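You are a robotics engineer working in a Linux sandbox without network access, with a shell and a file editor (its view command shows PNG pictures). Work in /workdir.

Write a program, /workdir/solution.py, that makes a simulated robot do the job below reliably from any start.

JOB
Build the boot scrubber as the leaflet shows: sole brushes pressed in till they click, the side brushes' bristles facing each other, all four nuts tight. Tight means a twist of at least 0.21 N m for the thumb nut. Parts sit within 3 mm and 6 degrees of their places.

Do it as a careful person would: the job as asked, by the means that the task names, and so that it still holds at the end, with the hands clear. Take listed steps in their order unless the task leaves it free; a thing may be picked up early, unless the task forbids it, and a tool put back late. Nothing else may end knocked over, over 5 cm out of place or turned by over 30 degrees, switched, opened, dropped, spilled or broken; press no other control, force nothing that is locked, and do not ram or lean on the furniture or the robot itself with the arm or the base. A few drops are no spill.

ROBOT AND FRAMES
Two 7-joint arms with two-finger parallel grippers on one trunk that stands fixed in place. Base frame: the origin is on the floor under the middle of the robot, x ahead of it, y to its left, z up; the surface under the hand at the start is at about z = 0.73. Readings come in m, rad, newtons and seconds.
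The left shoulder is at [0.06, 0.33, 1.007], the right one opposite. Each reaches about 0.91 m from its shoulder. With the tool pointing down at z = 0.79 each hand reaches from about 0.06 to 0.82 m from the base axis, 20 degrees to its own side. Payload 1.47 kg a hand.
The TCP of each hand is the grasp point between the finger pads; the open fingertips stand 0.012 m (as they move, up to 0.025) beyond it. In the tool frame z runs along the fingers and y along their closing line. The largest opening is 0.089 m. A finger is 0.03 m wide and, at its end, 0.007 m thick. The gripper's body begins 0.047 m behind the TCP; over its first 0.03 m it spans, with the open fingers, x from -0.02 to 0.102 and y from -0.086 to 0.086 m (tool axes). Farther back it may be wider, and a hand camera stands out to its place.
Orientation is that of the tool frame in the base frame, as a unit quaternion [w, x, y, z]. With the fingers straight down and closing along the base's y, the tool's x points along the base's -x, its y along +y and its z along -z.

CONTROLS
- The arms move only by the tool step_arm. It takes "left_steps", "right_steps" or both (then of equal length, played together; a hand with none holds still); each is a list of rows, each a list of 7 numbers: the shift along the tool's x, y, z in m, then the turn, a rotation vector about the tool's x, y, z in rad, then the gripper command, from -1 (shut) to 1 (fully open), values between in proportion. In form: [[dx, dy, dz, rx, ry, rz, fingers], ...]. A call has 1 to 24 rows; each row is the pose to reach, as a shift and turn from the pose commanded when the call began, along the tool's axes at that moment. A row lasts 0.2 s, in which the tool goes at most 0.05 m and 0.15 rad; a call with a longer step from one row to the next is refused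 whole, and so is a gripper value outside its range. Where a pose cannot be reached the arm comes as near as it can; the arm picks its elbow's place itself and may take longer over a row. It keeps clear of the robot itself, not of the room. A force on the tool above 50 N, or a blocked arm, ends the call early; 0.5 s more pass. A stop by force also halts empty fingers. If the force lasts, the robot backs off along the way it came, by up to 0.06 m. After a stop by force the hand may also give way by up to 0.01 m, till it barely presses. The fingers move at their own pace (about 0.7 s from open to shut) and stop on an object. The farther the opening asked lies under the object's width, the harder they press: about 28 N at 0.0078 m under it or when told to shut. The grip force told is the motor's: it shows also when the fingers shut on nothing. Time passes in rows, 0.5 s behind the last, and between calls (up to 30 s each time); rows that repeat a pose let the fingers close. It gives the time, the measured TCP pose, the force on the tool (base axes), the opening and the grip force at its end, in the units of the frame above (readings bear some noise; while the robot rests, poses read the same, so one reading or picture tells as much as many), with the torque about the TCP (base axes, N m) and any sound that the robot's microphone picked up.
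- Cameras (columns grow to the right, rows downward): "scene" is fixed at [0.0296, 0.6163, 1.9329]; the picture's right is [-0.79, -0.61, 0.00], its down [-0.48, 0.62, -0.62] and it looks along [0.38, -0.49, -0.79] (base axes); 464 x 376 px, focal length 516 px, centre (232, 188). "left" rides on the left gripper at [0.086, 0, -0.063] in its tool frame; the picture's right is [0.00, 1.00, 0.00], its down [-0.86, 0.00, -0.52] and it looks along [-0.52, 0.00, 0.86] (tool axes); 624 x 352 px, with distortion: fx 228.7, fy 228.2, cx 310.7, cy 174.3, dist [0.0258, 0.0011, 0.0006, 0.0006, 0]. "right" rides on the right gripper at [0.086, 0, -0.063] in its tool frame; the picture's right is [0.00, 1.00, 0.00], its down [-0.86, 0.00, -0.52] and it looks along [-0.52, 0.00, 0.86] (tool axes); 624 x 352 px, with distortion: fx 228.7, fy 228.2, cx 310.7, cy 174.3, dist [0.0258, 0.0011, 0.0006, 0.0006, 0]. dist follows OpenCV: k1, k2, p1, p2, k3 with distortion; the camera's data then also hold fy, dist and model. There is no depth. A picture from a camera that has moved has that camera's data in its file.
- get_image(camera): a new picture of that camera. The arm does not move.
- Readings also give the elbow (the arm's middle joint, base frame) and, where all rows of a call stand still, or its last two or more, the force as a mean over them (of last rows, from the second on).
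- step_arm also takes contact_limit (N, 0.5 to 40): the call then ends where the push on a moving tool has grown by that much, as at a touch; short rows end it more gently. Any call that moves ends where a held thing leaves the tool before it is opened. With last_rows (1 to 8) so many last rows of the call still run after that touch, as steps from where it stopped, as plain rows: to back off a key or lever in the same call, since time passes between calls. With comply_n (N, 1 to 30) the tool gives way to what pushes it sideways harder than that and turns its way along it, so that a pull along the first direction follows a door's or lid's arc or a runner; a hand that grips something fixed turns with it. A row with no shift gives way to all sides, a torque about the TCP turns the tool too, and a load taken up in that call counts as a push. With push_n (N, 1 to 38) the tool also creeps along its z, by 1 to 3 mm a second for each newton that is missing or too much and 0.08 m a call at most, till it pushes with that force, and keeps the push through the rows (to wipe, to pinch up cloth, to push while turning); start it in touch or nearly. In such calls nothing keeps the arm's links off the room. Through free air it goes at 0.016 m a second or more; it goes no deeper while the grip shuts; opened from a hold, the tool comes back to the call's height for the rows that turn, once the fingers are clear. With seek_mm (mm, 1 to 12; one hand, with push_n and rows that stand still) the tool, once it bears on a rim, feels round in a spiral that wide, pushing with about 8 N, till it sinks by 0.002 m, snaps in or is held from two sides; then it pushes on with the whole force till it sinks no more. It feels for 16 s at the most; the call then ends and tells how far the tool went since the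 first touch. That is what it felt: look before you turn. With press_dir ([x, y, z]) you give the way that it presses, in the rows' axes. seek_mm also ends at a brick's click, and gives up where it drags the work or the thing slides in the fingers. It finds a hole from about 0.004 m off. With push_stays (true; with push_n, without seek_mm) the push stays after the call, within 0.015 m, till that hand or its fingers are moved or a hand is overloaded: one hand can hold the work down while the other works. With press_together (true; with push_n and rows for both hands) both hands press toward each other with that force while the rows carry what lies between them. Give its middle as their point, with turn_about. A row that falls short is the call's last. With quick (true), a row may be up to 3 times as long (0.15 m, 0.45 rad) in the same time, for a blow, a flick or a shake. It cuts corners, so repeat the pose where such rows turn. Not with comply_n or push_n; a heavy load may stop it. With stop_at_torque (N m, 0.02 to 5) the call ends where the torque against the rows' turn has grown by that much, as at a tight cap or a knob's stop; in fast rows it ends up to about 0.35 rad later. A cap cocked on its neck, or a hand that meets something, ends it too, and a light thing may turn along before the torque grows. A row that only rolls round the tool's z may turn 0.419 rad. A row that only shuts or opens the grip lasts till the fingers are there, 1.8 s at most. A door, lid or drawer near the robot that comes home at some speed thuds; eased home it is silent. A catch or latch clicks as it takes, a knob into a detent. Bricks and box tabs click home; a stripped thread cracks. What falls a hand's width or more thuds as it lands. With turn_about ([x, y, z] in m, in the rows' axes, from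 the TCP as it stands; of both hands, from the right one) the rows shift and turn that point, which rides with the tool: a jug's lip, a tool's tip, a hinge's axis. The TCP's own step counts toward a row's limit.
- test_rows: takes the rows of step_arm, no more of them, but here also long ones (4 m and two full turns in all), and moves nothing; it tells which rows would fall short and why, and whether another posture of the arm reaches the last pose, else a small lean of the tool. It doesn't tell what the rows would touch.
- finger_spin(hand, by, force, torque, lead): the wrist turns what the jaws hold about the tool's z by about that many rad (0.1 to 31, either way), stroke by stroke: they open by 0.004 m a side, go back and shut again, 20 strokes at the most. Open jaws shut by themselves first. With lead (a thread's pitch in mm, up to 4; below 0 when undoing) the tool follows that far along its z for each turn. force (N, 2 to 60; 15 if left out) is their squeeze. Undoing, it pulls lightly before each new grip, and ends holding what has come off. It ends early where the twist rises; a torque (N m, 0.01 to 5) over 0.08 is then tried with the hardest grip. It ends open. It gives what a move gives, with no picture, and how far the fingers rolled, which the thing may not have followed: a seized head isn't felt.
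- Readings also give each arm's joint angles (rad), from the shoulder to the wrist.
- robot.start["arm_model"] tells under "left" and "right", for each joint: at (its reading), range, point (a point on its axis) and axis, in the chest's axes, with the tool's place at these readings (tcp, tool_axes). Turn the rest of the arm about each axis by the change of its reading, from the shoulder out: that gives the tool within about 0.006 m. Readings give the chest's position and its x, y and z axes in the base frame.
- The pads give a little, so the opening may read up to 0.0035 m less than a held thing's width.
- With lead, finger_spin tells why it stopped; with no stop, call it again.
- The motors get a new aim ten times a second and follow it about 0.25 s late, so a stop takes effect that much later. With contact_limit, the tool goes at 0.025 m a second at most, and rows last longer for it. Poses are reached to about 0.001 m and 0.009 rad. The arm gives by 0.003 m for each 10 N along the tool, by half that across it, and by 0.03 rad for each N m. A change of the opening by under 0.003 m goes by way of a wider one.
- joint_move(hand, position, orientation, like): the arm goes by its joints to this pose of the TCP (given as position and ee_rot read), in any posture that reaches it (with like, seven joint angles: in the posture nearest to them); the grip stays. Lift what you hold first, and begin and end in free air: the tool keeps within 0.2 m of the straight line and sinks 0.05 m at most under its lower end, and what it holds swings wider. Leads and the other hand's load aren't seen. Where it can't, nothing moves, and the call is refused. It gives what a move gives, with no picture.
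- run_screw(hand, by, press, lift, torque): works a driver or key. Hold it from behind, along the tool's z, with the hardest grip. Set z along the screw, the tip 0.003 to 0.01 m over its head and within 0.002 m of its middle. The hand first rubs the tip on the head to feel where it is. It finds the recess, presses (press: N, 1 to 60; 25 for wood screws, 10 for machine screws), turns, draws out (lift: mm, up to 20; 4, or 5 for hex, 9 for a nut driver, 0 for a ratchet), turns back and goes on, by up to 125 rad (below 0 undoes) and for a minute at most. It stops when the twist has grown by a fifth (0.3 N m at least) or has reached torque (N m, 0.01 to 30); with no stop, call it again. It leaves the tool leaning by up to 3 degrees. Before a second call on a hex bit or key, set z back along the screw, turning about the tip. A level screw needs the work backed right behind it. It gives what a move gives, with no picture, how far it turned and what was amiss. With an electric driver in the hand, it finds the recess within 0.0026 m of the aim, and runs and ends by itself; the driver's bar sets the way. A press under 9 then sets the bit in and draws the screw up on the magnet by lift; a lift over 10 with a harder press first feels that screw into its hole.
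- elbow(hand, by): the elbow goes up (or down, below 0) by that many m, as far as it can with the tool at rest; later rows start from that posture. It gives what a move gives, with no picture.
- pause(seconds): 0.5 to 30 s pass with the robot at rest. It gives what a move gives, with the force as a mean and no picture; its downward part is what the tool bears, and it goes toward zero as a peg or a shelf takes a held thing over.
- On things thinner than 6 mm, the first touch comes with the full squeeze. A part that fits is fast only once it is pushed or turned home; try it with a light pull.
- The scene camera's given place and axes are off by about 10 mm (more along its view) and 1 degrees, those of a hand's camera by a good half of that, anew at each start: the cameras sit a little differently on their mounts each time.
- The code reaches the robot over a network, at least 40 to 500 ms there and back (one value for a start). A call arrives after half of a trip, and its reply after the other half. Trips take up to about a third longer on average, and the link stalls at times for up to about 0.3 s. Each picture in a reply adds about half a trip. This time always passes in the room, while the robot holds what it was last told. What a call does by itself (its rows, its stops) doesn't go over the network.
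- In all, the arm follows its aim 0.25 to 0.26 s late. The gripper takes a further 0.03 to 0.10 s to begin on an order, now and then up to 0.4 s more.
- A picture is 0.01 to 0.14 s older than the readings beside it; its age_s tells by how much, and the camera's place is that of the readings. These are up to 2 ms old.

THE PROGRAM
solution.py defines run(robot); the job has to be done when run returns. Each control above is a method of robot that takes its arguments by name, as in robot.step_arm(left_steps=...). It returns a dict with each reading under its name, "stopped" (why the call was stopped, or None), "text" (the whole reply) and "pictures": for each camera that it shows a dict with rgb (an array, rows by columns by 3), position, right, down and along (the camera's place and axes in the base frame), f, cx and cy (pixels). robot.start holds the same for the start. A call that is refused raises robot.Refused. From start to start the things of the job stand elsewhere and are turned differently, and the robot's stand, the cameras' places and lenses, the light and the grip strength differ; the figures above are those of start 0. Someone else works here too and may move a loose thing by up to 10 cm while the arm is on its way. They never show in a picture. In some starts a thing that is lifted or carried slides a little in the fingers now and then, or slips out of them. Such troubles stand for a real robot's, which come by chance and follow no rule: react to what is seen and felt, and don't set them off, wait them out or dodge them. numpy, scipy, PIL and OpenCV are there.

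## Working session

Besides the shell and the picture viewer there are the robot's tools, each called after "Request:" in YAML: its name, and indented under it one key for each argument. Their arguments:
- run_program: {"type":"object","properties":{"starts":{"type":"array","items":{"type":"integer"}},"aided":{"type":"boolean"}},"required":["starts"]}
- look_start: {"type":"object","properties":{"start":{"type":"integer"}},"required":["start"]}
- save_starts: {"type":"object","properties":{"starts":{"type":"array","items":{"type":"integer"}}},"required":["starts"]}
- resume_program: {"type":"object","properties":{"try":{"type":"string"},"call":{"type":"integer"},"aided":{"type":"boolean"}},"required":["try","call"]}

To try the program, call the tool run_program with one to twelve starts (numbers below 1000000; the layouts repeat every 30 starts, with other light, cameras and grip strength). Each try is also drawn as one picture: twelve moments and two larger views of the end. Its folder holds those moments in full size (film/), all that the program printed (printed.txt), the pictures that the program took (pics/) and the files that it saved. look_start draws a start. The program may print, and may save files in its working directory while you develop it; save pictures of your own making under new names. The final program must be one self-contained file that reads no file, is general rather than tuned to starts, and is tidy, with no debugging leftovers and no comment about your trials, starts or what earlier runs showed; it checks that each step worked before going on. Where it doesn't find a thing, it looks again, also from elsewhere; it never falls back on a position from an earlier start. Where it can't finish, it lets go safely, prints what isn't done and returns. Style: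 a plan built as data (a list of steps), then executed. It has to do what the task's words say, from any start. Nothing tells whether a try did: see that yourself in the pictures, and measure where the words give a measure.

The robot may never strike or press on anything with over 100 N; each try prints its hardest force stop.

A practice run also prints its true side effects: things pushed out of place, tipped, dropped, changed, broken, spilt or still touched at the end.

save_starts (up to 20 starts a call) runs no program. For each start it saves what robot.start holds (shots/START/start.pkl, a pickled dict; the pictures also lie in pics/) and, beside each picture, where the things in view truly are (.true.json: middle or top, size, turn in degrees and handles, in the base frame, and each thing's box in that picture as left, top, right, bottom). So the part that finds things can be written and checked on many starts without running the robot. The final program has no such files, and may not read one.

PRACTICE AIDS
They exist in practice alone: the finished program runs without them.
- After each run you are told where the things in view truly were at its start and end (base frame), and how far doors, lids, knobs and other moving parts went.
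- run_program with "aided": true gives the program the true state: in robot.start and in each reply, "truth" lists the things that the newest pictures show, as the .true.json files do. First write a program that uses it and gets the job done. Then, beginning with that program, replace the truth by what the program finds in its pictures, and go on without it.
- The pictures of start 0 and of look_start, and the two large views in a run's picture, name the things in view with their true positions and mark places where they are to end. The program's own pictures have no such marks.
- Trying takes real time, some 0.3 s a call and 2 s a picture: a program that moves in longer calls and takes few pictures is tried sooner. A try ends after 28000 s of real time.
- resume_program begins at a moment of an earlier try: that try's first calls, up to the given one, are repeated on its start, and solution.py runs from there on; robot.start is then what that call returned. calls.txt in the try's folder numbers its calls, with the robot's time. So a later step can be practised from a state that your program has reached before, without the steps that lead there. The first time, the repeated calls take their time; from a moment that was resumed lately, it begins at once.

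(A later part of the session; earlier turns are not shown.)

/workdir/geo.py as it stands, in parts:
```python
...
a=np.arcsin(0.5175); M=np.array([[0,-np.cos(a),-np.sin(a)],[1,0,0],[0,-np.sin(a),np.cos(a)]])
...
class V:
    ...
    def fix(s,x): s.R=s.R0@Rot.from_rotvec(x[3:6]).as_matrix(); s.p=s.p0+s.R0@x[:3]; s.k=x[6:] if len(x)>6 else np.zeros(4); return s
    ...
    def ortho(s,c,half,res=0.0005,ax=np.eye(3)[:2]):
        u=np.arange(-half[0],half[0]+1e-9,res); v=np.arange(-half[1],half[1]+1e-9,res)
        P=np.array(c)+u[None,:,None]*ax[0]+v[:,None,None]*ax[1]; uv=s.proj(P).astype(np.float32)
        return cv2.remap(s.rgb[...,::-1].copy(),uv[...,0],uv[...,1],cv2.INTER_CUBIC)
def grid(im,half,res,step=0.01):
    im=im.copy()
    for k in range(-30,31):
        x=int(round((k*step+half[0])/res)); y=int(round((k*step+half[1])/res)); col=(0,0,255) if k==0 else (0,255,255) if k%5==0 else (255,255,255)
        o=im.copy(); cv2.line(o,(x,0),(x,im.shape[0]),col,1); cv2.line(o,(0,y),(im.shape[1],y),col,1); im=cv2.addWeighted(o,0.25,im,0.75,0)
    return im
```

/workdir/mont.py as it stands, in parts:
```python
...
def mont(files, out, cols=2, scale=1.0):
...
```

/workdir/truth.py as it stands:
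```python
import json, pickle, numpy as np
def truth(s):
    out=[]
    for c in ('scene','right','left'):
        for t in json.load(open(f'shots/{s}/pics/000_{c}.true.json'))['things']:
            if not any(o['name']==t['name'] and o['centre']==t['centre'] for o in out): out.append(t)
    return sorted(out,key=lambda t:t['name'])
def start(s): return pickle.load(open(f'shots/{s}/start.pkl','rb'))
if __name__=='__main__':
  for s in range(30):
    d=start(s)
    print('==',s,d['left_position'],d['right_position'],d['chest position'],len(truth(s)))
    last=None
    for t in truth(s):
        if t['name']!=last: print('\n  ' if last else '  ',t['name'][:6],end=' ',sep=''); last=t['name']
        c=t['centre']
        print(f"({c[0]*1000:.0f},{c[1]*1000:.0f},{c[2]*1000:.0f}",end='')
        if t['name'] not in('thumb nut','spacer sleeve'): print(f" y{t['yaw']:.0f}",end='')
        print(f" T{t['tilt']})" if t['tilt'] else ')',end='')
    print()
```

```bash
cd /workdir; cat show.py mont.py; python show.py v/a.png 2 1 runs/007_start24/side_0.pkl runs/007_start24/side_1.pkl runs/007_start19/side_0.pkl runs/007_start19/side_1.pkl runs/007_start19/side_2.pkl runs/007_start19/side_3.pkl; python truth.py | head -80
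```

```text
import pickle,cv2,sys
from mont import mont
def im(f): 
    i=cv2.cvtColor(pickle.load(open(f,'rb'))['pic']['rgb'],cv2.COLOR_RGB2BGR)
    return i
if __name__=='__main__':
    mont([im(f) for f in sys.argv[4:]],sys.argv[1],int(sys.argv[2]),float(sys.argv[3]))
import sys, cv2, numpy as np
def mont(files, out, cols=2, scale=1.0):
    ims=[cv2.imread(f) if isinstance(f,str) else f for f in files]
    ims=[cv2.resize(i,None,fx=scale,fy=scale,interpolation=cv2.INTER_CUBIC) for i in ims]
    h=max(i.shape[0] for i in ims); w=max(i.shape[1] for i in ims)
    rows=(len(ims)+cols-1)//cols
    M=np.zeros((rows*h,cols*w,3),np.uint8)
    for k,i in enumerate(ims):
        M[(k//cols)*h:(k//cols)*h+i.shape[0],(k%cols)*w:(k%cols)*w+i.shape[1]]=i
    cv2.imwrite(out,M)
if __name__=='__main__':
    mont(sys.argv[4:],sys.argv[1],int(sys.argv[2]),float(sys.argv[3]))
== 0 [0.4284, 0.1752, 1.0382] [0.3741, -0.1167, 1.0909] [0.0001, 0.0001, 1.0071] 16
  boot s (565,-5,796 y-90)
  mud ba (460,-305,766 y-90)(530,-305,766 y-90)
  side b (598,-285,762 y0)(748,-340,755 y173 T14)
  sole b (480,275,762 y-90)(565,275,762 y-90)(650,275,762 y-90)
  spacer (369,91,764)(360,40,764)(700,249,764)(581,184,764)
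  thumb  (394,-468,738)(466,-165,750)(415,-191,750)(407,-350,750)
== 1 [0.4777, 0.2394, 1.0133] [0.4472, -0.119, 1.0073] [-0.0001, 0.0001, 1.007] 16
  boot s (515,45,796 y-90)
  mud ba (410,-255,766 y-90)(480,-255,766 y-90)
  side b (548,-235,762 y0)(702,-278,758 y73 T5)
  sole b (430,325,762 y-90)(515,325,762 y-90)(600,325,762 y-90)
  spacer (620,219,764)(290,161,752)(378,222,764)(350,162,764)
  thumb  (376,-298,750)(285,-341,738)(404,-360,750)(320,-152,750)
== 2 [0.4623, 0.0215, 1.0875] [0.4757, -0.3571, 0.9851] [-0.0001, -0.0, 1.0069] 16
  boot s (465,-155,796 y-90)
  mud ba (360,-455,766 y-90)(430,-455,766 y-90)
  side b (498,-435,762 y0)(667,-491,757 y-126 T4)
  sole b (380,125,762 y-90)(449,23,762 y-6)(578,87,762 y178)
  spacer (239,251,752)(344,20,764)(567,41,764)(327,61,764)
  thumb  (440,-317,750)(265,-517,750)(533,-564,750)(384,-319,750)
== 3 [0.423, 0.1883, 1.0209] [0.4342, -0.1602, 1.0325] [0.0002, -0.0001, 1.0069] 16
  boot s (565,45,796 y-90)
  mud ba (460,-255,766 y-90)(530,-255,766 y-90)
  side b (598,-235,762 y0)(734,-297,759 y-39 T7)
  sole b (480,325,762 y-90)(565,325,762 y-90)(650,325,762 y-90)
  spacer (617,231,764)(333,212,752)(566,198,764)(459,238,764)
  thumb  (339,87,740 T25)(424,-284,750)(395,-102,750)(375,-6,750)
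== 4 [0.4231, 0.1875, 1.0074] [0.4215, -0.1912, 1.0786] [0.0002, 0.0001, 1.0068] 16
  boot s (465,-55,796 y-90)
  mud ba (360,-355,766 y-90)(430,-355,766 y-90)
  side b (498,-335,762 y0)(584,-335,762 y0)
  sole b (380,225,762 y-90)(465,225,762 y-90)(550,225,762 y-90)
  spacer (381,131,764)(311,102,764)(234,173,752)(507,161,764)
  thumb  (321,-231,750)(273,-105,750)(254,-517,738)(232,-303,744 T90)
== 5 [0.4459, 0.125, 1.0465] [0.4487, -0.3412, 1.0344] [-0.0, -0.0001, 1.0068] 16
  boot s (465,-105,796 y-90)
  mud ba (360,-405,766 y-90)(430,-405,766 y-90)
  side b (500,-396,762 y-170)(677,-376,757 y-97 T4)
  sole b (380,175,762 y-90)(465,175,762 y-90)(395,64,762 y176)
  spacer (571,96,764)(231,19,752)(275,-5,764)(275,32,764)
  thumb  (237,-178,740 T21)(357,-259,750)(304,-375,750)(292,-237,750)
== 6 [0.4528, 0.0961, 0.9856] [0.4247, -0.2567, 1.0356] [0.0, 0.0002, 1.007] 16
  boot s (465,-105,796 y-90)
  mud ba (360,-405,766 y-90)(430,-405,766 y-90)
  side b (475,-396,762 y-1)(603,-431,762 y-159)
  sole b (256,-81,762 y-92)(465,175,762 y-90)(550,175,762 y-90)
  spacer (377,130,764)(340,90,764)(421,129,764)(430,64,764)
  thumb  (259,-231,750)(348,-261,750)(345,-575,738)(274,-424,750)
== 7 [0.4188, 0.2537, 1.0313] [0.3798, -0.0949, 1.0831] [-0.0001, 0.0001, 1.007] 16
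  boot s (565,45,796 y-90)
  mud ba (460,-255,766 y-90)(530,-255,766 y-90)
  side b (598,-235,762 y0)(754,-294,758 y-86 T5)
  sole b (480,325,762 y-90)(565,325,762 y-90)(650,325,762 y-90)
  spacer (361,119,764)(340,342,752)(451,212,764)(354,197,764)
  thumb  (387,22,750)(530,-114,750)(394,-208,750)(668,-187,750)
== 8 [0.495, 0.0061, 1.02] [0.372, -0.3318, 1.0831] [-0.0001, -0.0001, 1.0069] 16
  boot s (565,-155,796 y-90)
  mud ba (460,-455,766 y-90)(530,-455,766 y-90)
  side b (598,-435,762 y0)(736,-468,759 y-51 T7)
  sole b (480,125,762 y-90)(565,125,762 y-90)(564,23,762 y169)
  spacer (352,-176,764)(406,59,764)(379,17,764)(333,165,752)
  thumb  (387,-102,750)(334,-525,744 T90)(471,-347,750)(416,-559,750)
== 9 [0.385, 0.0714, 1.0851] [0.4301, -0.2787, 1.0497] [0.0001, -0.0001, 1.0069] 16
  boot s (565,-155,796 y-90)
  mud ba (460,-455,766 y-90)(530,-455,766 y-90)
  side b (598,-435,762 y0)(688,-405,762 y-178)
  sole b (464,42,762 y91)(565,125,762 y-90)(650,125,762 y-90)
  spacer (339,130,752)(671,22,764)(389,-142,764)(362,-4,764)
  thumb  (437,-323,750)(335,-186,738)(537,-329,750)(389,-408,750)
== 10 [0.4533, 0.2199, 1.0162] [0.4419, -0.1371, 1.0032] [0.0001, -0.0001, 1.007] 16
  boot s (465,45,796 y-90)
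  mud ba (360,-255,766 y-90)(430,-255,766 y-90)
  side b (498,-235,762 y0)(638,-270,759 y94 T6)
  sole b (380,325,762 y-90)(266,152,762 y61)(550,325,762 y-90)
  spacer (283,282,764)(233,492,752)(468,216,764)(336,247,764)
  thumb  (299,-429,738)(392,-110,750)(344,-357,750)(271,-365,750)
== 11 [0.4283, 0.1755, 1.0238] [0.4565, -0.2077, 1.0105] [-0.0, 0.0, 1.0068] 16
  boot s (465,-55,796 y-90)
  mud ba (360,-355,766 y-90)(430,-355,766 y-90)Exception ignored on flushing sys.stdout:
BrokenPipeError: [Errno 32] Broken pipe
```

View /workdir/v/a.png

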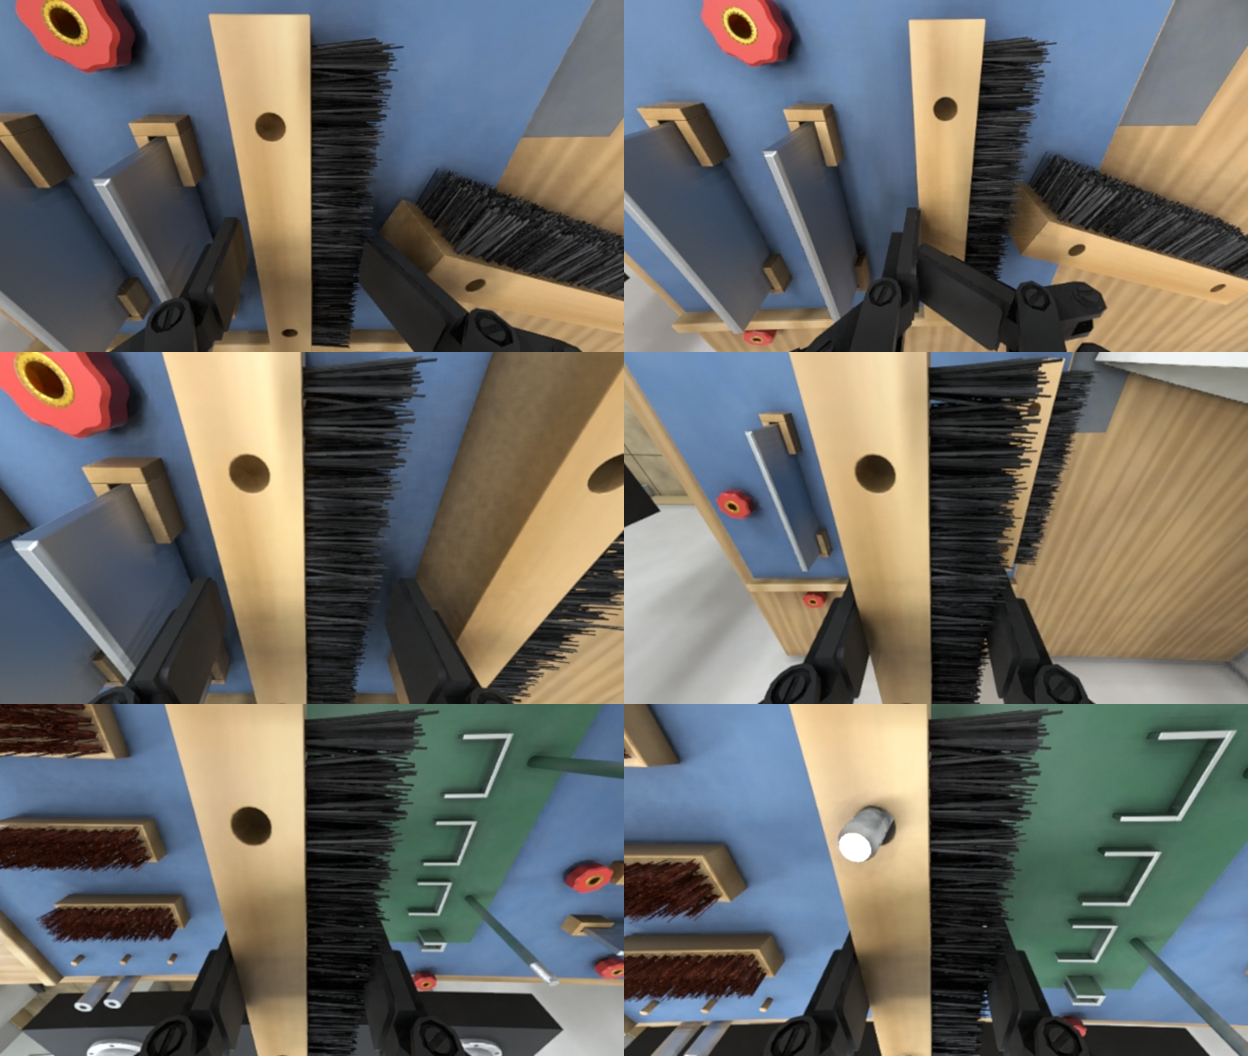

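```bash
cd /workdir; python - <<'E'
import json,pickle
from truth import *
for s in (17,):
    for t in truth(s): print(t)
d=pickle.load(open('runs/007_start19/side_2.pkl','rb')); print(d['truth'][:3]); print({k:v for k,v in d['pic'].items() if k!='rgb'})
st=start(17); print(st.keys()); print(st['arm_model']['left']); print(st['arm_model']['right'])
E
cat geo.py; cat ba0.py
```

```text
{'name': 'boot scrubber base', 'centre': [0.515, -0.005, 0.796], 'size': [0.24, 0.27, 0.109], 'yaw': -90.0, 'tilt': 0, 'foot_top_z': [0.742, 0.851], 'box': [160, 121, 255, 219]}
{'name': 'mud bar', 'centre': [0.41, -0.305, 0.766], 'size': [0.14, 0.006, 0.048], 'yaw': -90.0, 'tilt': 0, 'foot_top_z': [0.742, 0.79], 'box': [282, 154, 318, 173]}
{'name': 'mud bar', 'centre': [0.48, -0.305, 0.766], 'size': [0.14, 0.006, 0.048], 'yaw': -90.0, 'tilt': 0, 'foot_top_z': [0.742, 0.79], 'box': [273, 138, 312, 154]}
{'name': 'side brush', 'centre': [0.539, -0.328, 0.762], 'size': [0.051, 0.19, 0.04], 'yaw': -8.0, 'tilt': 0, 'foot_top_z': [0.742, 0.782], 'box': [265, 121, 282, 139]}
{'name': 'side brush', 'centre': [0.699, -0.3, 0.758], 'size': [0.051, 0.19, 0.04], 'yaw': 66.0, 'tilt': 6, 'foot_top_z': [0.729, 0.788], 'box': [258, 64, 274, 118]}
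{'name': 'sole brush', 'centre': [0.43, 0.275, 0.762], 'size': [0.12, 0.036, 0.04], 'yaw': -90.0, 'tilt': 0, 'foot_top_z': [0.742, 0.782], 'box': [113, 210, 154, 235]}
{'name': 'sole brush', 'centre': [0.581, 0.233, 0.762], 'size': [0.12, 0.036, 0.04], 'yaw': -2.0, 'tilt': 0, 'foot_top_z': [0.742, 0.782], 'box': [131, 185, 143, 195]}
{'name': 'sole brush', 'centre': [0.568, 0.168, 0.762], 'size': [0.12, 0.036, 0.04], 'yaw': 7.0, 'tilt': 0, 'foot_top_z': [0.742, 0.782], 'box': [141, 153, 166, 191]}
{'name': 'spacer sleeve', 'centre': [0.287, 0.16, 0.752], 'size': [0.02, 0.02, 0.045], 'yaw': -43.0, 'tilt': 0, 'foot_top_z': [0.73, 0.775], 'box': [179, 248, 187, 254]}
{'name': 'spacer sleeve', 'centre': [0.352, 0.114, 0.764], 'size': [0.02, 0.02, 0.045], 'yaw': -10.0, 'tilt': 0, 'foot_top_z': [0.742, 0.787], 'box': [185, 222, 193, 230]}
{'name': 'spacer sleeve', 'centre': [0.386, 0.233, 0.764], 'size': [0.02, 0.02, 0.045], 'yaw': -80.0, 'tilt': 0, 'foot_top_z': [0.742, 0.787], 'box': [145, 226, 155, 234]}
{'name': 'spacer sleeve', 'centre': [0.468, 0.168, 0.764], 'size': [0.02, 0.02, 0.045], 'yaw': 43.0, 'tilt': 0, 'foot_top_z': [0.742, 0.787], 'box': [157, 195, 166, 203]}
{'name': 'thumb nut', 'centre': [0.406, -0.413, 0.75], 'size': [0.03, 0.03, 0.016], 'yaw': 171.0, 'tilt': 0, 'foot_top_z': [0.742, 0.758], 'box': [326, 149, 336, 158]}
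{'name': 'thumb nut', 'centre': [0.289, -0.252, 0.741], 'size': [0.03, 0.03, 0.016], 'yaw': 168.0, 'tilt': 24, 'foot_top_z': [0.726, 0.755], 'box': [296, 199, 306, 208]}
{'name': 'thumb nut', 'centre': [0.291, -0.181, 0.744], 'size': [0.03, 0.03, 0.016], 'yaw': -86.0, 'tilt': 61, 'foot_top_z': [0.723, 0.765], 'box': [277, 207, 286, 215]}
{'name': 'thumb nut', 'centre': [0.409, -0.473, 0.738], 'size': [0.03, 0.03, 0.016], 'yaw': 99.0, 'tilt': 0, 'foot_top_z': [0.73, 0.746], 'box': [341, 143, 350, 153]}
[{'name': 'spacer sleeve', 'centre': [0.284, 0.276, 0.752], 'size': [0.02, 0.02, 0.045], 'yaw': -127.0, 'tilt': 0, 'foot_top_z': [0.73, 0.775]}, {'name': 'spacer sleeve', 'centre': [0.29, 0.236, 0.752], 'size': [0.02, 0.02, 0.045], 'yaw': -85.0, 'tilt': 0, 'foot_top_z': [0.73, 0.775]}, {'name': 'spacer sleeve', 'centre': [0.58, -0.013, 0.774], 'size': [0.02, 0.02, 0.045], 'yaw': -65.0, 'tilt': 0, 'foot_top_z': [0.752, 0.797]}]
{'position': array([ 0.6017, -0.025 ,  0.9619]), 'right': array([-2.4e-03, -1.0e+00,  2.0e-04]), 'down': array([-0.8557,  0.0021,  0.5174]), 'along': array([-0.5174,  0.001 , -0.8557]), 'f': 228.7, 'cx': 310.7, 'cy': 174.3, 'fy': 228.2, 'dist': array([0.0258, 0.0011, 0.0006, 0.0006, 0.    ]), 'model': 'radial', 'age_s': 0.035}
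dict_keys(['stopped', 'text', 'clock', 'left_position', 'left_ee_rot', 'left_contact_force', 'left_ft_torque', 'left_finger_gap', 'left_grip_force', 'left_joint angles', 'left_elbow', 'right_position', 'right_ee_rot', 'right_contact_force', 'right_ft_torque', 'right_finger_gap', 'right_grip_force', 'right_joint angles', 'right_elbow', 'chest position', 'chest axes', 'pictures', 'arm_model'])
{'at': [0.68591, -0.11432, -0.32934, 2.09125, -0.04014, 1.1589, -2.76652], 'range': [[-3.05433, 3.05433], [-2.02458, 2.05949], [-3.05433, 3.05433], [-0.05236, 3.15905], [-3.05433, 3.05433], [-1.65806, 3.10669], [-3.05433, 3.05433]], 'point': [[0.06, 0.33, 0.0], [0.06, 0.33, 0.0], [0.0341, 0.3512, 0.2911], [0.0831, 0.3331, 0.2968], [0.4051, 0.2097, 0.2306], [0.4051, 0.2097, 0.2306], [0.4759, 0.1819, 0.1336]], 'axis': [[0.0, 0.0, -1.0], [0.6334, 0.7738, 0.0], [0.0883, -0.0723, -0.9935], [0.3508, 0.9357, -0.0369], [-0.8528, 0.3355, 0.4003], [0.366, 0.9306, -0.0001], [0.0001, 0.0001, 1.0]], 'slides': [False, False, False, False, False, False, False], 'tcp': [0.4758, 0.1819, -0.0162], 'tool_axes': [[-1.0, -0.0004, 0.0001], [-0.0004, 1.0, -0.0001], [-0.0001, -0.0001, -1.0]]}
{'at': [1.36799, -0.59638, -0.77109, 2.06874, -0.40317, 1.52926, -2.43334], 'range': [[-3.05433, 3.05433], [-2.02458, 2.05949], [-3.05433, 3.05433], [-0.05236, 3.15905], [-3.05433, 3.05433], [-1.65806, 3.10669], [-3.05433, 3.05433]], 'point': [[0.06, -0.33, 0.0], [0.06, -0.33, 0.0], [0.0269, -0.4912, 0.2424], [0.069, -0.4681, 0.2636], [0.3508, -0.2666, 0.3207], [0.3508, -0.2666, 0.3207], [0.4086, -0.2171, 0.2237]], 'axis': [[0.0, 0.0, 1.0], [-0.9795, 0.2014, 0.0], [-0.1131, -0.5502, 0.8274], [-0.5863, 0.7092, 0.3915], [0.7588, 0.65, -0.0412], [-0.6506, 0.7594, -0.0005], [0.0005, -0.0002, -1.0]], 'slides': [False, False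, False, False, False, False, False], 'tcp': [0.4087, -0.2172, 0.0739], 'tool_axes': [[-1.0, -0.0001, -0.0005], [-0.0001, 1.0, -0.0002], [0.0005, -0.0002, -1.0]]}
import pickle,numpy as np,cv2
from scipy.spatial.transform import Rotation as Rot
from scipy.optimize import least_squares
from scipy.ndimage import map_coordinates
np.set_printoptions(suppress=True,linewidth=200,precision=4)
a=np.arcsin(0.5175); M=np.array([[0,-np.cos(a),-np.sin(a)],[1,0,0],[0,-np.sin(a),np.cos(a)]])
MP=np.array([0.086,0,-0.0632])
class V:
    def __init__(s,f,usetcp=False):
        d=pickle.load(open(f,'rb')); c=d['pic']; s.d=d; c["cx"]-=.5; c["cy"]-=.5; s.c=c; s.rgb=c['rgb']; s.f=f
        s.R0=Rot.from_matrix(np.c_[c['right'],c['down'],c['along']]).as_matrix(); s.p0=np.array(c['position'])
        s.Rt=s.R0@M.T; s.pt=s.p0-s.Rt@MP
        if usetcp: s.p0=d['p']+s.Rt@MP; s.pt=d['p']
        s.fix(np.zeros(6))
    def fix(s,x): s.R=s.R0@Rot.from_rotvec(x[3:6]).as_matrix(); s.p=s.p0+s.R0@x[:3]; s.k=x[6:] if len(x)>6 else np.zeros(4); return s
    def proj(s,P):
        Q=(np.asarray(P)-s.p)@s.R; x=Q[...,0]/Q[...,2]; y=Q[...,1]/Q[...,2]; c=s.c; k1,k2,p1,p2,k3=c['dist']
        r2=x*x+y*y; g=1+(k1+s.k[3])*r2+k2*r2*r2
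        return np.stack([(1+s.k[0])*c['f']*(x*g+2*p1*x*y+p2*(r2+2*x*x))+c['cx']+s.k[1],(1+s.k[0])*c['fy']*(y*g+p1*(r2+2*y*y)+2*p2*x*y)+c['cy']+s.k[2]],-1)
    def ortho(s,c,half,res=0.0005,ax=np.eye(3)[:2]):
        u=np.arange(-half[0],half[0]+1e-9,res); v=np.arange(-half[1],half[1]+1e-9,res)
        P=np.array(c)+u[None,:,None]*ax[0]+v[:,None,None]*ax[1]; uv=s.proj(P).astype(np.float32)
        return cv2.remap(s.rgb[...,::-1].copy(),uv[...,0],uv[...,1],cv2.INTER_CUBIC)
def grid(im,half,res,step=0.01):
    im=im.copy()
    for k in range(-30,31):
        x=int(round((k*step+half[0])/res)); y=int(round((k*step+half[1])/res)); col=(0,0,255) if k==0 else (0,255,255) if k%5==0 else (255,255,255)
        o=im.copy(); cv2.line(o,(x,0),(x,im.shape[0]),col,1); cv2.line(o,(0,y),(im.shape[1],y),col,1); im=cv2.addWeighted(o,0.25,im,0.75,0)
    return im
from geo import *
import sys
names=['pitch','hw','end','zp','sx','shw','send','zs']
g0=np.array([.061,.020,.0615,.757,.116,.0055,.072,.775])
def segs(g):
    pitch,hw,end,zp,sx,shw,send,zs=g; S=[]
    for cx in (-pitch,0,pitch):
        for s in (-1,1):
            S.append(([cx-.015,s*end,zp],[cx+.015,s*end,zp],.003))
            for e in (-1,1): S.append(([cx+e*hw,s*.034,zp],[cx+e*hw,s*.056,zp],.003))
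    for cx in (-sx,sx):
        for s in (-1,1):
            S.append(([cx-.001,s*send,zs],[cx+.001,s*send,zs],.004))
            for e in (-1,1): S.append(([cx+e*shw,s*.054,zs],[cx+e*shw,s*.066,zs],.004))
    return S
def pts(g):
    P=[];N=[]
    for a,b,w in segs(g):
        a=np.array(a);b=np.array(b); d=(b-a)/np.linalg.norm(b-a); n=np.array([-d[1],d[0],0])
        for t in np.linspace(0,1,4): P.append(a+(b-a)*t); N.append(n)
    return np.array(P),np.array(N)
def place(P,b): return P@Rot.from_rotvec([0,0,b[2]]).as_matrix().T+[b[0],b[1],0]
def white(v): return v.rgb.min(2).astype(np.float32)
def samp(im,uv): return map_coordinates(im,[uv[...,1],uv[...,0]],order=1,cval=0)
def ridge(v,P,N,rng):
    t=np.arange(-rng-.004,rng+.004,.0002)
    uv=v.proj(P[:,None]+t[None,:,None]*N[:,None]); W=samp(white(v),uv)
    k=np.arange(-20,21)*.0002; ker=(1-(k/.0016)**2)*np.exp(-k**2/2/.0016**2); ker-=ker.mean(); ker/=np.abs(ker).sum()/2
    r=np.array([np.convolve(w,ker,'valid') for w in W]); i=r.argmax(1); ok=(i>0)&(i<r.shape[1]-1)&(r.max(1)>25); i=np.clip(i,1,r.shape[1]-2); ar=np.arange(len(r))
    d=(r[ar,i-1]-r[ar,i+1])/(2*(r[ar,i-1]-2*r[ar,i]+r[ar,i+1])-1e-9); tt=t[i+20]+d*.0002
    q=v.proj(P+tt[:,None]*N); tan=v.proj(P+tt[:,None]*N+np.cross(N,[0,0,.001]))-q; tan/=np.linalg.norm(tan,axis=1)[:,None]
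    return ok,q,np.c_[-tan[:,1],tan[:,0]]
def calib(vs,b0,freeg=True,intr=False):
    g=g0.copy(); x=np.zeros(10); b=np.array([*b0,0.]); P,N=pts(g); off=[]
    for v in vs:
        v.fix(x); w=white(v); w=w-cv2.GaussianBlur(w,(0,0),4); best=max((samp(w,v.proj(place(P[:72],b)+[dx,dy,0])).sum(),dx,dy) for dx in np.arange(-.016,.016,.001) for dy in np.arange(-.016,.016,.001)); off.append([best[1],best[2],0])
    for it in range(6):
        P,N=pts(g); ms=[ridge(v,place(P,b)+(o if it==0 else 0),N,.004 if it<2 else .002) for v,o in zip(vs,off)]
        def res(z):
            P=place(pts(z[13:])[0],z[10:13]); out=[]
            for v,(ok,q,n) in zip(vs,ms): out.append((((v.fix(z[:10]).proj(P)-q)*n).sum(1))[ok])
            return np.concatenate(out+[z[6:10]*(0 if intr else 1e4),(z[13:]-g0)*(1 if freeg else 1e6)])
        r=least_squares(res,np.r_[x,b,g],loss='cauchy',f_scale=.3,x_scale='jac'); x,b,g=r.x[:10],r.x[10:13],r.x[13:]
    e=res(r.x); print('x',x*1e3,'\nb',b*1e3,'\ng',dict(zip(names,np.round(g*1e3,2).tolist())),'med',np.median(abs(e)),len(e))
    P=place(pts(g)[0],b)
    for v,(ok,q,n) in zip(vs,ms):
        f=lambda t:(((v.proj(P+t)-q)*n).sum(1))[ok]
        print('   ',v.f[-10:],ok.sum(),np.round(least_squares(f,np.zeros(3),loss='cauchy',f_scale=.3).x*1e3,2))
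    return x,b,g
if __name__=='__main__':
  for tcp in (False,True):
    calib([V(f'runs/005_start0/calR{k}.pkl',tcp) for k in range(12)],[.565,-.005])
    calib([V(f'runs/005_start0/calL{k}.pkl',tcp) for k in range(7)],[.565,-.005])
  calib([V(f'runs/005_start0/calR{k}.pkl',False) for k in range(12)],[.565,-.005],intr=True)
```

```bash
cd /workdir; python mont.py v/a.png 3 1.0 shots/17/pics/000_scene.png shots/2/pics/000_scene.png shots/7/pics/000_scene.png shots/17/pics/000_right.png shots/2/pics/000_right.png shots/7/pics/000_right.png shots/17/pics/000_left.png shots/2/pics/000_left.png shots/7/pics/000_left.png; python truth.py | grep -E "boot"| tr -d '\n'
```

```text
  boot s (565,-5,796 y-90)  boot s (515,45,796 y-90)  boot s (465,-155,796 y-90)  boot s (565,45,796 y-90)  boot s (465,-55,796 y-90)  boot s (465,-105,796 y-90)  boot s (465,-105,796 y-90)  boot s (565,45,796 y-90)  boot s (565,-155,796 y-90)  boot s (565,-155,796 y-90)  boot s (465,45,796 y-90)  boot s (465,-55,796 y-90)  boot s (565,-55,796 y-90)  boot s (465,-5,796 y-90)  boot s (465,-55,796 y-90)  boot s (515,-55,796 y-90)  boot s (565,45,796 y-90)  boot s (515,-5,796 y-90)  boot s (515,-105,796 y-90)  boot s (515,-105,796 y-90)  boot s (465,-5,796 y-90)  boot s (515,95,796 y-90)  boot s (515,-5,796 y-90)  boot s (515,-5,796 y-90)  boot s (515,-55,796 y-90)  boot s (465,45,796 y-90)  boot s (515,-55,796 y-90)  boot s (515,-5,796 y-90)
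```

View /workdir/v/a.png

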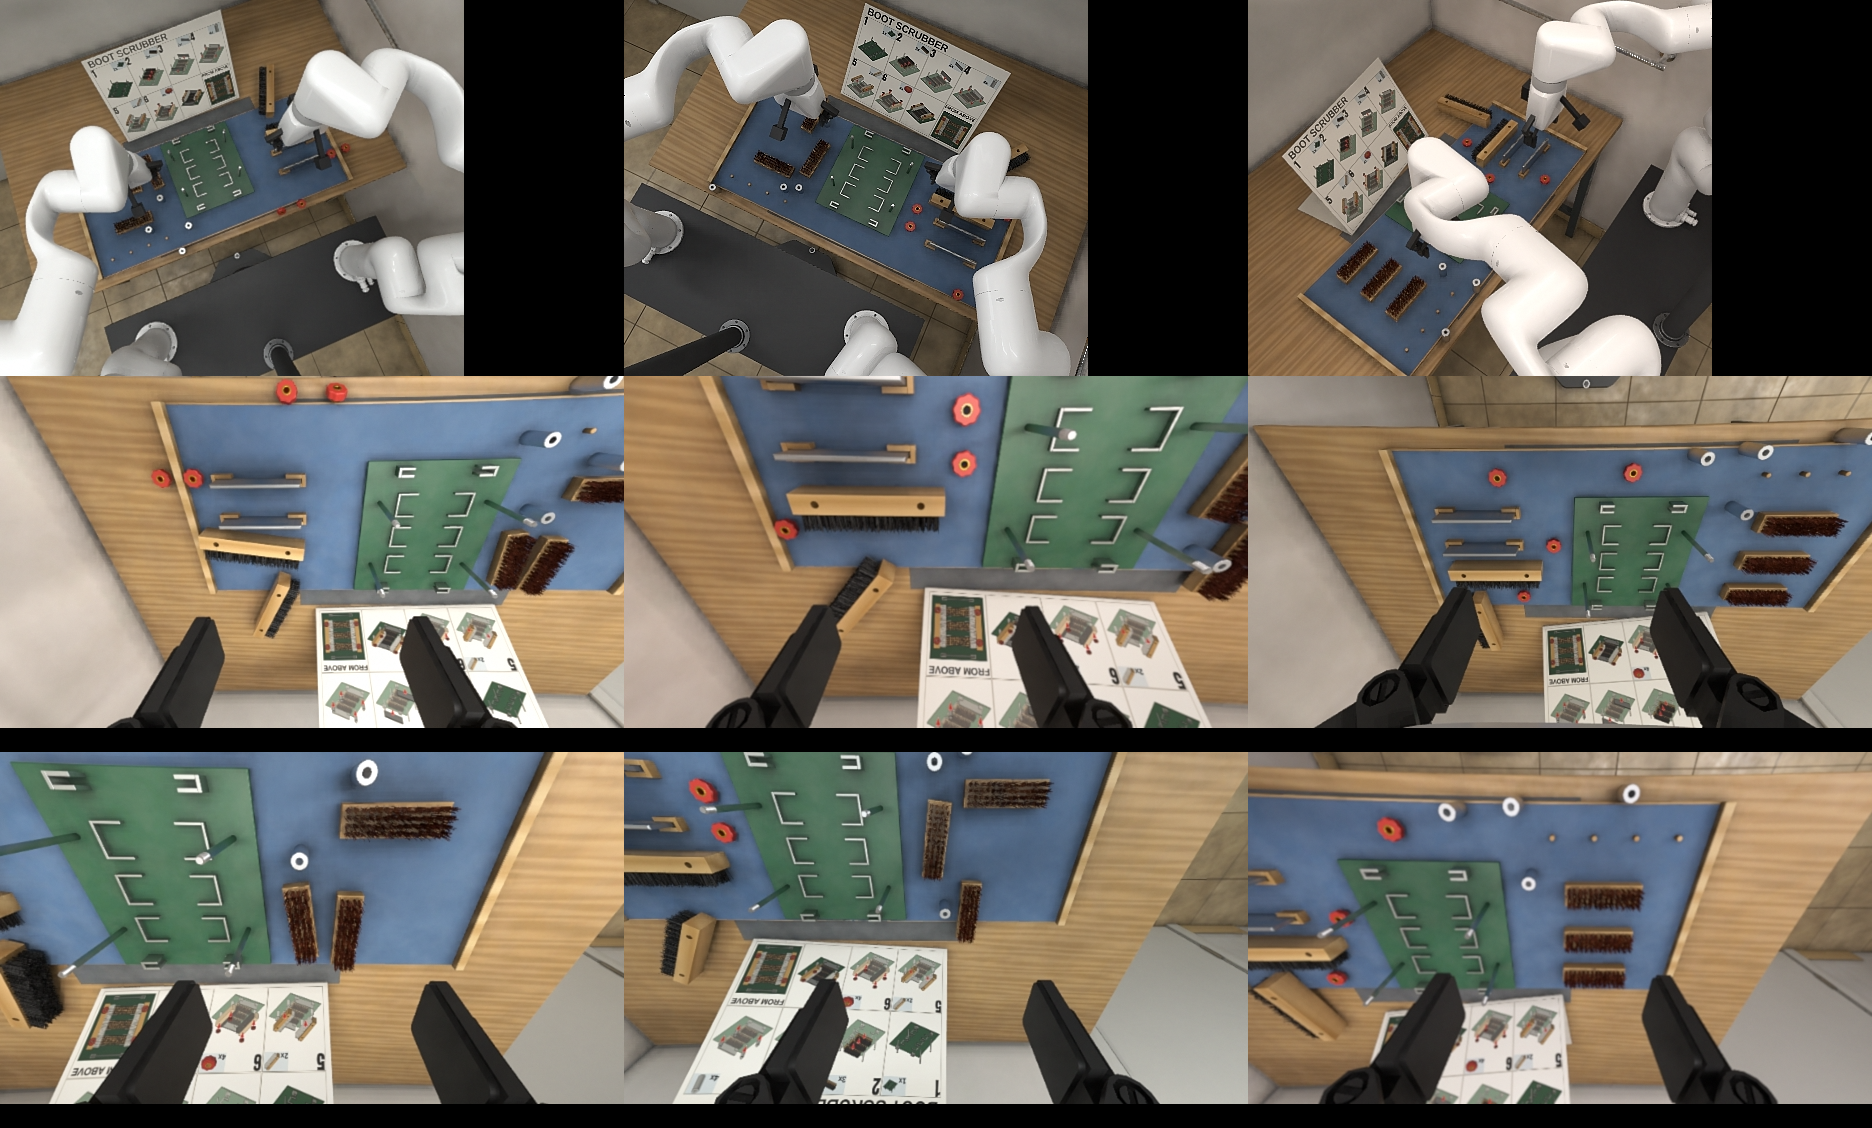

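```bash
cd /workdir; cat truth.py; cat > col0.py <<'E'
import numpy as np,cv2
from truth import *
np.set_printoptions(suppress=True,linewidth=220,precision=2)
def proj(c,P):
    R=np.c_[c['right'],c['down'],c['along']]; Q=(np.asarray(P)-c['position'])@R; x=Q[...,0]/Q[...,2]; y=Q[...,1]/Q[...,2]
    k1,k2,p1,p2,k3=c['dist']; r2=x*x+y*y; g=1+k1*r2+k2*r2*r2
    return np.stack([c['f']*x*g+c['cx'],c['fy']*y*g+c['cy']],-1)
for s in range(30):
    st=start(s)
    for cam in ('left','right'):
        im=st['pictures'][cam]['rgb'].astype(float); r,g,b=im[...,0],im[...,1],im[...,2]
        blue=(b>1.15*g)&(b>1.3*r)&(b>50); green=(g>1.25*r)&(g>1.1*b)&(g>40); red=(r>1.9*g)&(r>120); wood=(r>1.15*g)&(g>1.2*b)&(r>100)&~red
        print(s,cam[0],*[(np.median(im[m],0).astype(int).tolist() if m.sum()>30 else None,int(m.sum())) for m in (blue,green,red,wood)], 'noise %.1f'%(np.median(np.abs(cv2.Laplacian(g,cv2.CV_64F))[blue]) if blue.any() else 0))
E
python col0.py
```

```text
import json, pickle, numpy as np
def truth(s):
    out=[]
    for c in ('scene','right','left'):
        for t in json.load(open(f'shots/{s}/pics/000_{c}.true.json'))['things']:
            if not any(o['name']==t['name'] and o['centre']==t['centre'] for o in out): out.append(t)
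    return sorted(out,key=lambda t:t['name'])
def start(s): return pickle.load(open(f'shots/{s}/start.pkl','rb'))
if __name__=='__main__':
  for s in range(30):
    d=start(s)
    print('==',s,d['left_position'],d['right_position'],d['chest position'],len(truth(s)))
    last=None
    for t in truth(s):
        if t['name']!=last: print('\n  ' if last else '  ',t['name'][:6],end=' ',sep=''); last=t['name']
        c=t['centre']
        print(f"({c[0]*1000:.0f},{c[1]*1000:.0f},{c[2]*1000:.0f}",end='')
        if t['name'] not in('thumb nut','spacer sleeve'): print(f" y{t['yaw']:.0f}",end='')
        print(f" T{t['tilt']})" if t['tilt'] else ')',end='')
    print()
0 l ([78, 101, 130], 54054) ([60, 93, 73], 16033) ([170, 66, 56], 580) ([163, 138, 98], 50240) noise 2.0
0 r ([82, 97, 122], 38395) ([64, 90, 69], 10112) ([169, 67, 56], 664) ([145, 112, 78], 63170) noise 2.0
1 l ([92, 115, 151], 52490) ([72, 106, 87], 28016) ([156, 69, 63], 119) ([189, 154, 114], 52989) noise 2.0
1 r ([92, 117, 150], 60989) ([83, 121, 100], 24325) ([183, 69, 61], 852) ([164, 135, 96], 53013) noise 2.0
2 l ([78, 99, 125], 38600) ([74, 106, 85], 22812) ([196, 75, 63], 621) ([166, 136, 94], 53657) noise 2.0
2 r ([81, 96, 118], 36068) ([86, 118, 92], 25743) ([215, 104, 95], 993) ([164, 126, 84], 60066) noise 2.0
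3 l ([92, 113, 142], 56241) ([73, 105, 82], 15432) ([209, 79, 66], 1254) ([176, 141, 100], 67984) noise 2.0
3 r ([106, 129, 162], 49572) ([91, 129, 103], 14496) ([228, 97, 84], 1158) ([183, 145, 102], 68010) noise 2.0
4 l ([62, 79, 102], 49878) ([47, 72, 56], 30394) (None, 4) ([137, 113, 79], 52400) noise 2.0
4 r ([67, 87, 112], 49381) ([64, 93, 77], 19890) ([164, 72, 67], 311) ([128, 106, 74], 50030) noise 2.0
5 l ([89, 106, 132], 39071) ([74, 103, 79], 23586) ([206, 72, 60], 491) ([174, 136, 93], 65239) noise 2.0
5 r ([84, 100, 123], 36237) ([82, 114, 89], 24541) ([228, 114, 104], 437) ([155, 121, 81], 58535) noise 2.0
6 l ([81, 98, 121], 47858) ([65, 92, 71], 35065) ([140, 57, 47], 132) ([167, 131, 90], 56244) noise 2.0
6 r ([82, 99, 124], 50983) ([77, 106, 84], 21127) ([188, 72, 58], 809) ([158, 123, 83], 57194) noise 2.0
7 l ([88, 107, 136], 48922) ([68, 99, 78], 14974) ([184, 73, 61], 610) ([171, 136, 97], 74024) noise 2.0
7 r ([83, 101, 125], 39598) ([68, 97, 74], 11121) ([179, 74, 64], 585) ([146, 115, 78], 58034) noise 2.0
8 l ([92, 111, 137], 60334) ([73, 103, 79], 22674) ([199, 73, 61], 837) ([182, 143, 97], 58107) noise 2.0
8 r ([94, 117, 151], 40625) ([75, 110, 89], 11239) ([194, 78, 70], 732) ([164, 133, 94], 56332) noise 3.0
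9 l ([93, 119, 153], 39933) ([72, 110, 89], 12595) ([180, 73, 64], 826) ([183, 152, 111], 52766) noise 2.0
9 r ([96, 120, 154], 56360) ([84, 122, 100], 15287) ([195, 82, 75], 1015) ([175, 143, 102], 65446) noise 2.0
10 l ([93, 112, 137], 44739) ([80, 110, 84], 26413) ([209, 75, 62], 510) ([184, 144, 97], 58718) noise 2.0
10 r ([95, 113, 138], 46050) ([86, 119, 92], 22256) ([204, 73, 62], 865) ([172, 134, 90], 58618) noise 2.0
11 l ([93, 110, 135], 46882) ([78, 108, 82], 26247) ([145, 67, 55], 169) ([191, 148, 101], 59905) noise 2.0
11 r ([83, 103, 130], 48177) ([82, 116, 92], 26953) ([182, 72, 64], 892) ([162, 131, 89], 52718) noise 2.0
12 l ([79, 104, 136], 61339) ([59, 93, 75], 19145) ([181, 69, 60], 585) ([161, 136, 98], 53026) noise 2.0
12 r ([74, 94, 120], 46960) ([60, 91, 71], 14656) ([152, 60, 51], 794) ([134, 110, 76], 54130) noise 3.0
13 l ([105, 127, 158], 34886) ([76, 110, 85], 23375) (None, 0) ([191, 154, 109], 64248) noise 2.0
13 r ([90, 108, 138], 48290) ([88, 122, 99], 21888) ([183, 80, 69], 809) ([177, 140, 98], 58160) noise 2.0
14 l ([75, 94, 121], 44542) ([56, 82, 66], 18807) ([152, 57, 51], 370) ([146, 119, 84], 49073) noise 2.0
14 r ([93, 113, 144], 50906) ([86, 121, 98], 22858) ([202, 78, 68], 778) ([178, 142, 100], 54183) noise 2.0
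15 l ([83, 99, 121], 56029) ([68, 95, 71], 14745) ([190, 73, 61], 863) ([167, 131, 88], 61098) noise 2.0
15 r ([103, 127, 161], 38826) ([86, 125, 100], 11967) ([202, 91, 73], 696) ([181, 146, 101], 53890) noise 3.0
16 l ([79, 97, 126], 46366) ([62, 90, 72], 12875) ([174, 64, 54], 431) ([154, 123, 89], 63218) noise 2.0
16 r ([92, 112, 143], 55286) ([77, 110, 89], 17889) ([191, 71, 60], 1464) ([168, 132, 94], 68171) noise 3.0
17 l ([102, 126, 155], 54102) ([82, 119, 91], 34418) ([157, 66, 54], 128) ([195, 157, 108], 51024) noise 2.0
17 r ([107, 132, 163], 49318) ([85, 123, 95], 15415) ([202, 77, 61], 1081) ([180, 144, 98], 61256) noise 3.0
18 l ([89, 109, 137], 48287) ([71, 102, 78], 28375) ([163, 74, 64], 31) ([179, 143, 98], 61157) noise 2.0
18 r ([81, 104, 134], 47499) ([68, 103, 83], 13994) ([175, 69, 58], 785) ([147, 122, 86], 56251) noise 3.0
19 l ([90, 109, 136], 55373) ([71, 101, 78], 23344) ([173, 68, 58], 259) ([177, 140, 98], 62090) noise 3.0
19 r ([87, 113, 147], 56989) ([76, 113, 93], 15549) ([181, 72, 64], 776) ([161, 135, 97], 59780) noise 2.0
20 l ([92, 122, 168], 70709) ([69, 110, 94], 20404) ([186, 74, 70], 364) ([180, 154, 118], 32686) noise 2.0
20 r ([93, 119, 156], 66246) ([79, 121, 100], 21044) ([186, 73, 66], 1744) ([160, 134, 98], 58932) noise 2.0
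21 l ([88, 110, 138], 52927) ([73, 106, 83], 31047) ([175, 71, 61], 382) ([181, 149, 102], 50816) noise 2.0
21 r ([85, 106, 136], 34249) ([87, 126, 105], 28306) ([202, 87, 81], 620) ([158, 128, 91], 52727) noise 3.0
22 l ([93, 110, 135], 65905) ([79, 106, 82], 14981) ([194, 73, 60], 799) ([179, 138, 92], 54605) noise 2.0
22 r ([81, 102, 128], 48738) ([69, 101, 80], 20766) ([173, 72, 65], 873) ([147, 118, 80], 53122) noise 2.0
23 l ([101, 124, 150], 65196) ([77, 111, 84], 22214) ([191, 72, 59], 701) ([199, 160, 107], 55149) noise 2.0
23 r ([95, 113, 138], 58557) ([81, 113, 86], 16543) ([208, 79, 68], 768) ([166, 129, 85], 52359) noise 2.0
24 l ([88, 111, 146], 55088) ([68, 101, 82], 17364) ([186, 69, 62], 1005) ([177, 146, 107], 54261) noise 3.0
24 r ([88, 110, 143], 60337) ([77, 112, 91], 17615) ([179, 77, 69], 836) ([153, 123, 87], 52401) noise 2.0
25 l ([95, 120, 151], 41313) ([71, 109, 84], 11801) ([166, 69, 58], 421) ([175, 145, 102], 54350) noise 3.0
25 r ([81, 104, 128], 36394) ([64, 97, 74], 11207) ([167, 68, 56], 624) ([142, 116, 78], 48348) noise 2.0
26 l ([88, 111, 145], 59432) ([64, 96, 77], 22390) ([182, 67, 57], 234) ([175, 144, 103], 56772) noise 2.0
26 r ([100, 124, 159], 50316) ([82, 118, 95], 13310) ([188, 77, 67], 918) ([173, 139, 99], 61642) noise 2.0
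27 l ([71, 90, 116], 58016) ([59, 86, 69], 28906) ([167, 60, 51], 492) ([149, 121, 85], 49858) noise 2.0
27 r ([84, 99, 121], 42948) ([75, 103, 79], 15569) ([168, 70, 51], 477) ([151, 114, 76], 53123) noise 2.0
28 l ([86, 104, 132], 43107) ([78, 109, 86], 12491) ([171, 70, 58], 824) ([190, 152, 109], 67968) noise 3.0
28 r ([75, 94, 122], 54585) ([66, 95, 78], 15399) ([170, 72, 64], 764) ([138, 111, 78], 54626) noise 2.0
29 l ([86, 108, 143], 55374) ([63, 94, 76], 19610) ([182, 67, 59], 957) ([174, 143, 104], 60699) noise 3.0
29 r ([78, 95, 122], 46876) ([64, 92, 74], 12167) ([160, 65, 55], 908) ([139, 108, 77], 60008) noise 2.0
```

```bash
cd /workdir; ls runs/006_start0 runs/005_start0 runs/004_start0 v | head -150; sed -n '/^def run/,$p' runs/006_start0/solution.py
```

```text
runs/004_start0:
base0.pkl
base1.pkl
base2.pkl
calls.txt
film
film.png
keys.pkl
leafa0.pkl
leafa1.pkl
leafa2.pkl
leafa3.pkl
leafb0.pkl
leafb1.pkl
leafb2.pkl
leafb3.pkl
pics
printed.txt
solution.py

runs/005_start0:
bar0.pkl
bar1.pkl
calL0.pkl
calL1.pkl
calL2.pkl
calL3.pkl
calL4.pkl
calL5.pkl
calL6.pkl
calR0.pkl
calR1.pkl
calR10.pkl
calR11.pkl
calR2.pkl
calR3.pkl
calR4.pkl
calR5.pkl
calR6.pkl
calR7.pkl
calR8.pkl
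calR9.pkl
calls.txt
film
film.png
gripA.pkl
gripB.pkl
gripC.pkl
gripD.pkl
gripE.pkl
nut0.pkl
nut1.pkl
pics
printed.txt
side0.pkl
side1.pkl
side2.pkl
sleeve0.pkl
sleeve1.pkl
sole0.pkl
sole1.pkl
sole2.pkl
solution.py

runs/006_start0:
calls.txt
film
film.png
g0.pkl
g1.pkl
g2.pkl
g3.pkl
g4.pkl
pics
printed.txt
s0.pkl
s1.pkl
s2.pkl
s3.pkl
s4.pkl
s5.pkl
solution.py

v:
a.png
b.png
c.png
d.png
def run(robot):
    L=Arm(robot,'left'); R=Arm(robot,'right'); H=np.pi/2
    R.jm([0.45,-0.17,1.0],tool(0)); L.jm([0.45,0.03,1.03],tool(-H,-0.9)); L.snap('g0')
    R.pause(0.5);R.pause(1.0)
    R.grip(0.036); L.snap('g1'); R.jm([0.45,-0.2,1.0],tool(-H)); L.snap('g2'); R.grip(0.089); L.snap('g3'); R.grip(0.0); L.snap('g4')
    R.jm([0.45,-0.33,1.0],tool(-H)); R.grip(0.089)
    L.jm([0.48,0.275,0.9],tool(H)); L.pause(.5); L.pause(.5)
    for d in ([.0003,0,0],[.0003,0,0],[-.0003,0,0],[0,.0003,0],[0,-.0003,0],[0,0,.0003],[0,0,-.0003]):
        p=L.p.copy(); L.step([[*d,0,0,0,1]]); print('   moved',L.R.T@(L.p-p)*1e3)
    B=np.array([.565,-.005,0])
    # middle pocket, centre grasp
    L.grip(0.055)
    L.go([.48,.275,.80],tool(H)); L.go([.48,.275,.742+.004+.0241],tool(H),hold=1); L.snap('s0'); L.grip(0); L.snap('s1')
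    L.go([.48,.275,.90],tool(H)); L.snap('s2')
    L.go(B+[0,0,.90],tool(H)); L.go(B+[0,0,.80],tool(H)); L.go(B+[0,0,.791],tool(H),hold=1); L.snap('s3')
    for k in range(14):
        r=L.step([[0,0,.0015,0,0,0,-1]]*2,'down')
        if abs(L.F[2])>30: break
    L.snap('s4'); L.pause(1)
    L.go(L.p+[0,0,.006]); L.pause(.5); L.grip(.048); L.go(B+[0,0,.9]); L.snap('s5')
```

```bash
cd /workdir; cat > t_grip.py <<'E'
from geo import *
import pickle
from mont import mont
xr,xl,br,bl=pickle.load(open('cal0.pkl','rb'))
ims=[]
for f in ('g2','g3','g4'):
    v=V(f'runs/006_start0/{f}.pkl').fix(xl)
    # right tool at (0.45,-0.2,1.0), yaw -90: closing axis along x
    im=v.ortho([.45,-.2,1.04],(.11,.08),0.0004,np.array([[1,0,0],[0,0,-1.]]))
    ims.append(grid(im,(.11,.08),0.0004))
v=V(f'runs/006_start0/g1.pkl').fix(xl)
ims.append(grid(v.ortho([.45,-.17,1.04],(.11,.08),0.0004,np.array([[1,0,0],[0,0,-1.]])),(.11,.08),0.0004))
mont(ims,'v/a.png',2,1.3)
E
python t_grip.py
```

```text
(no output)
```

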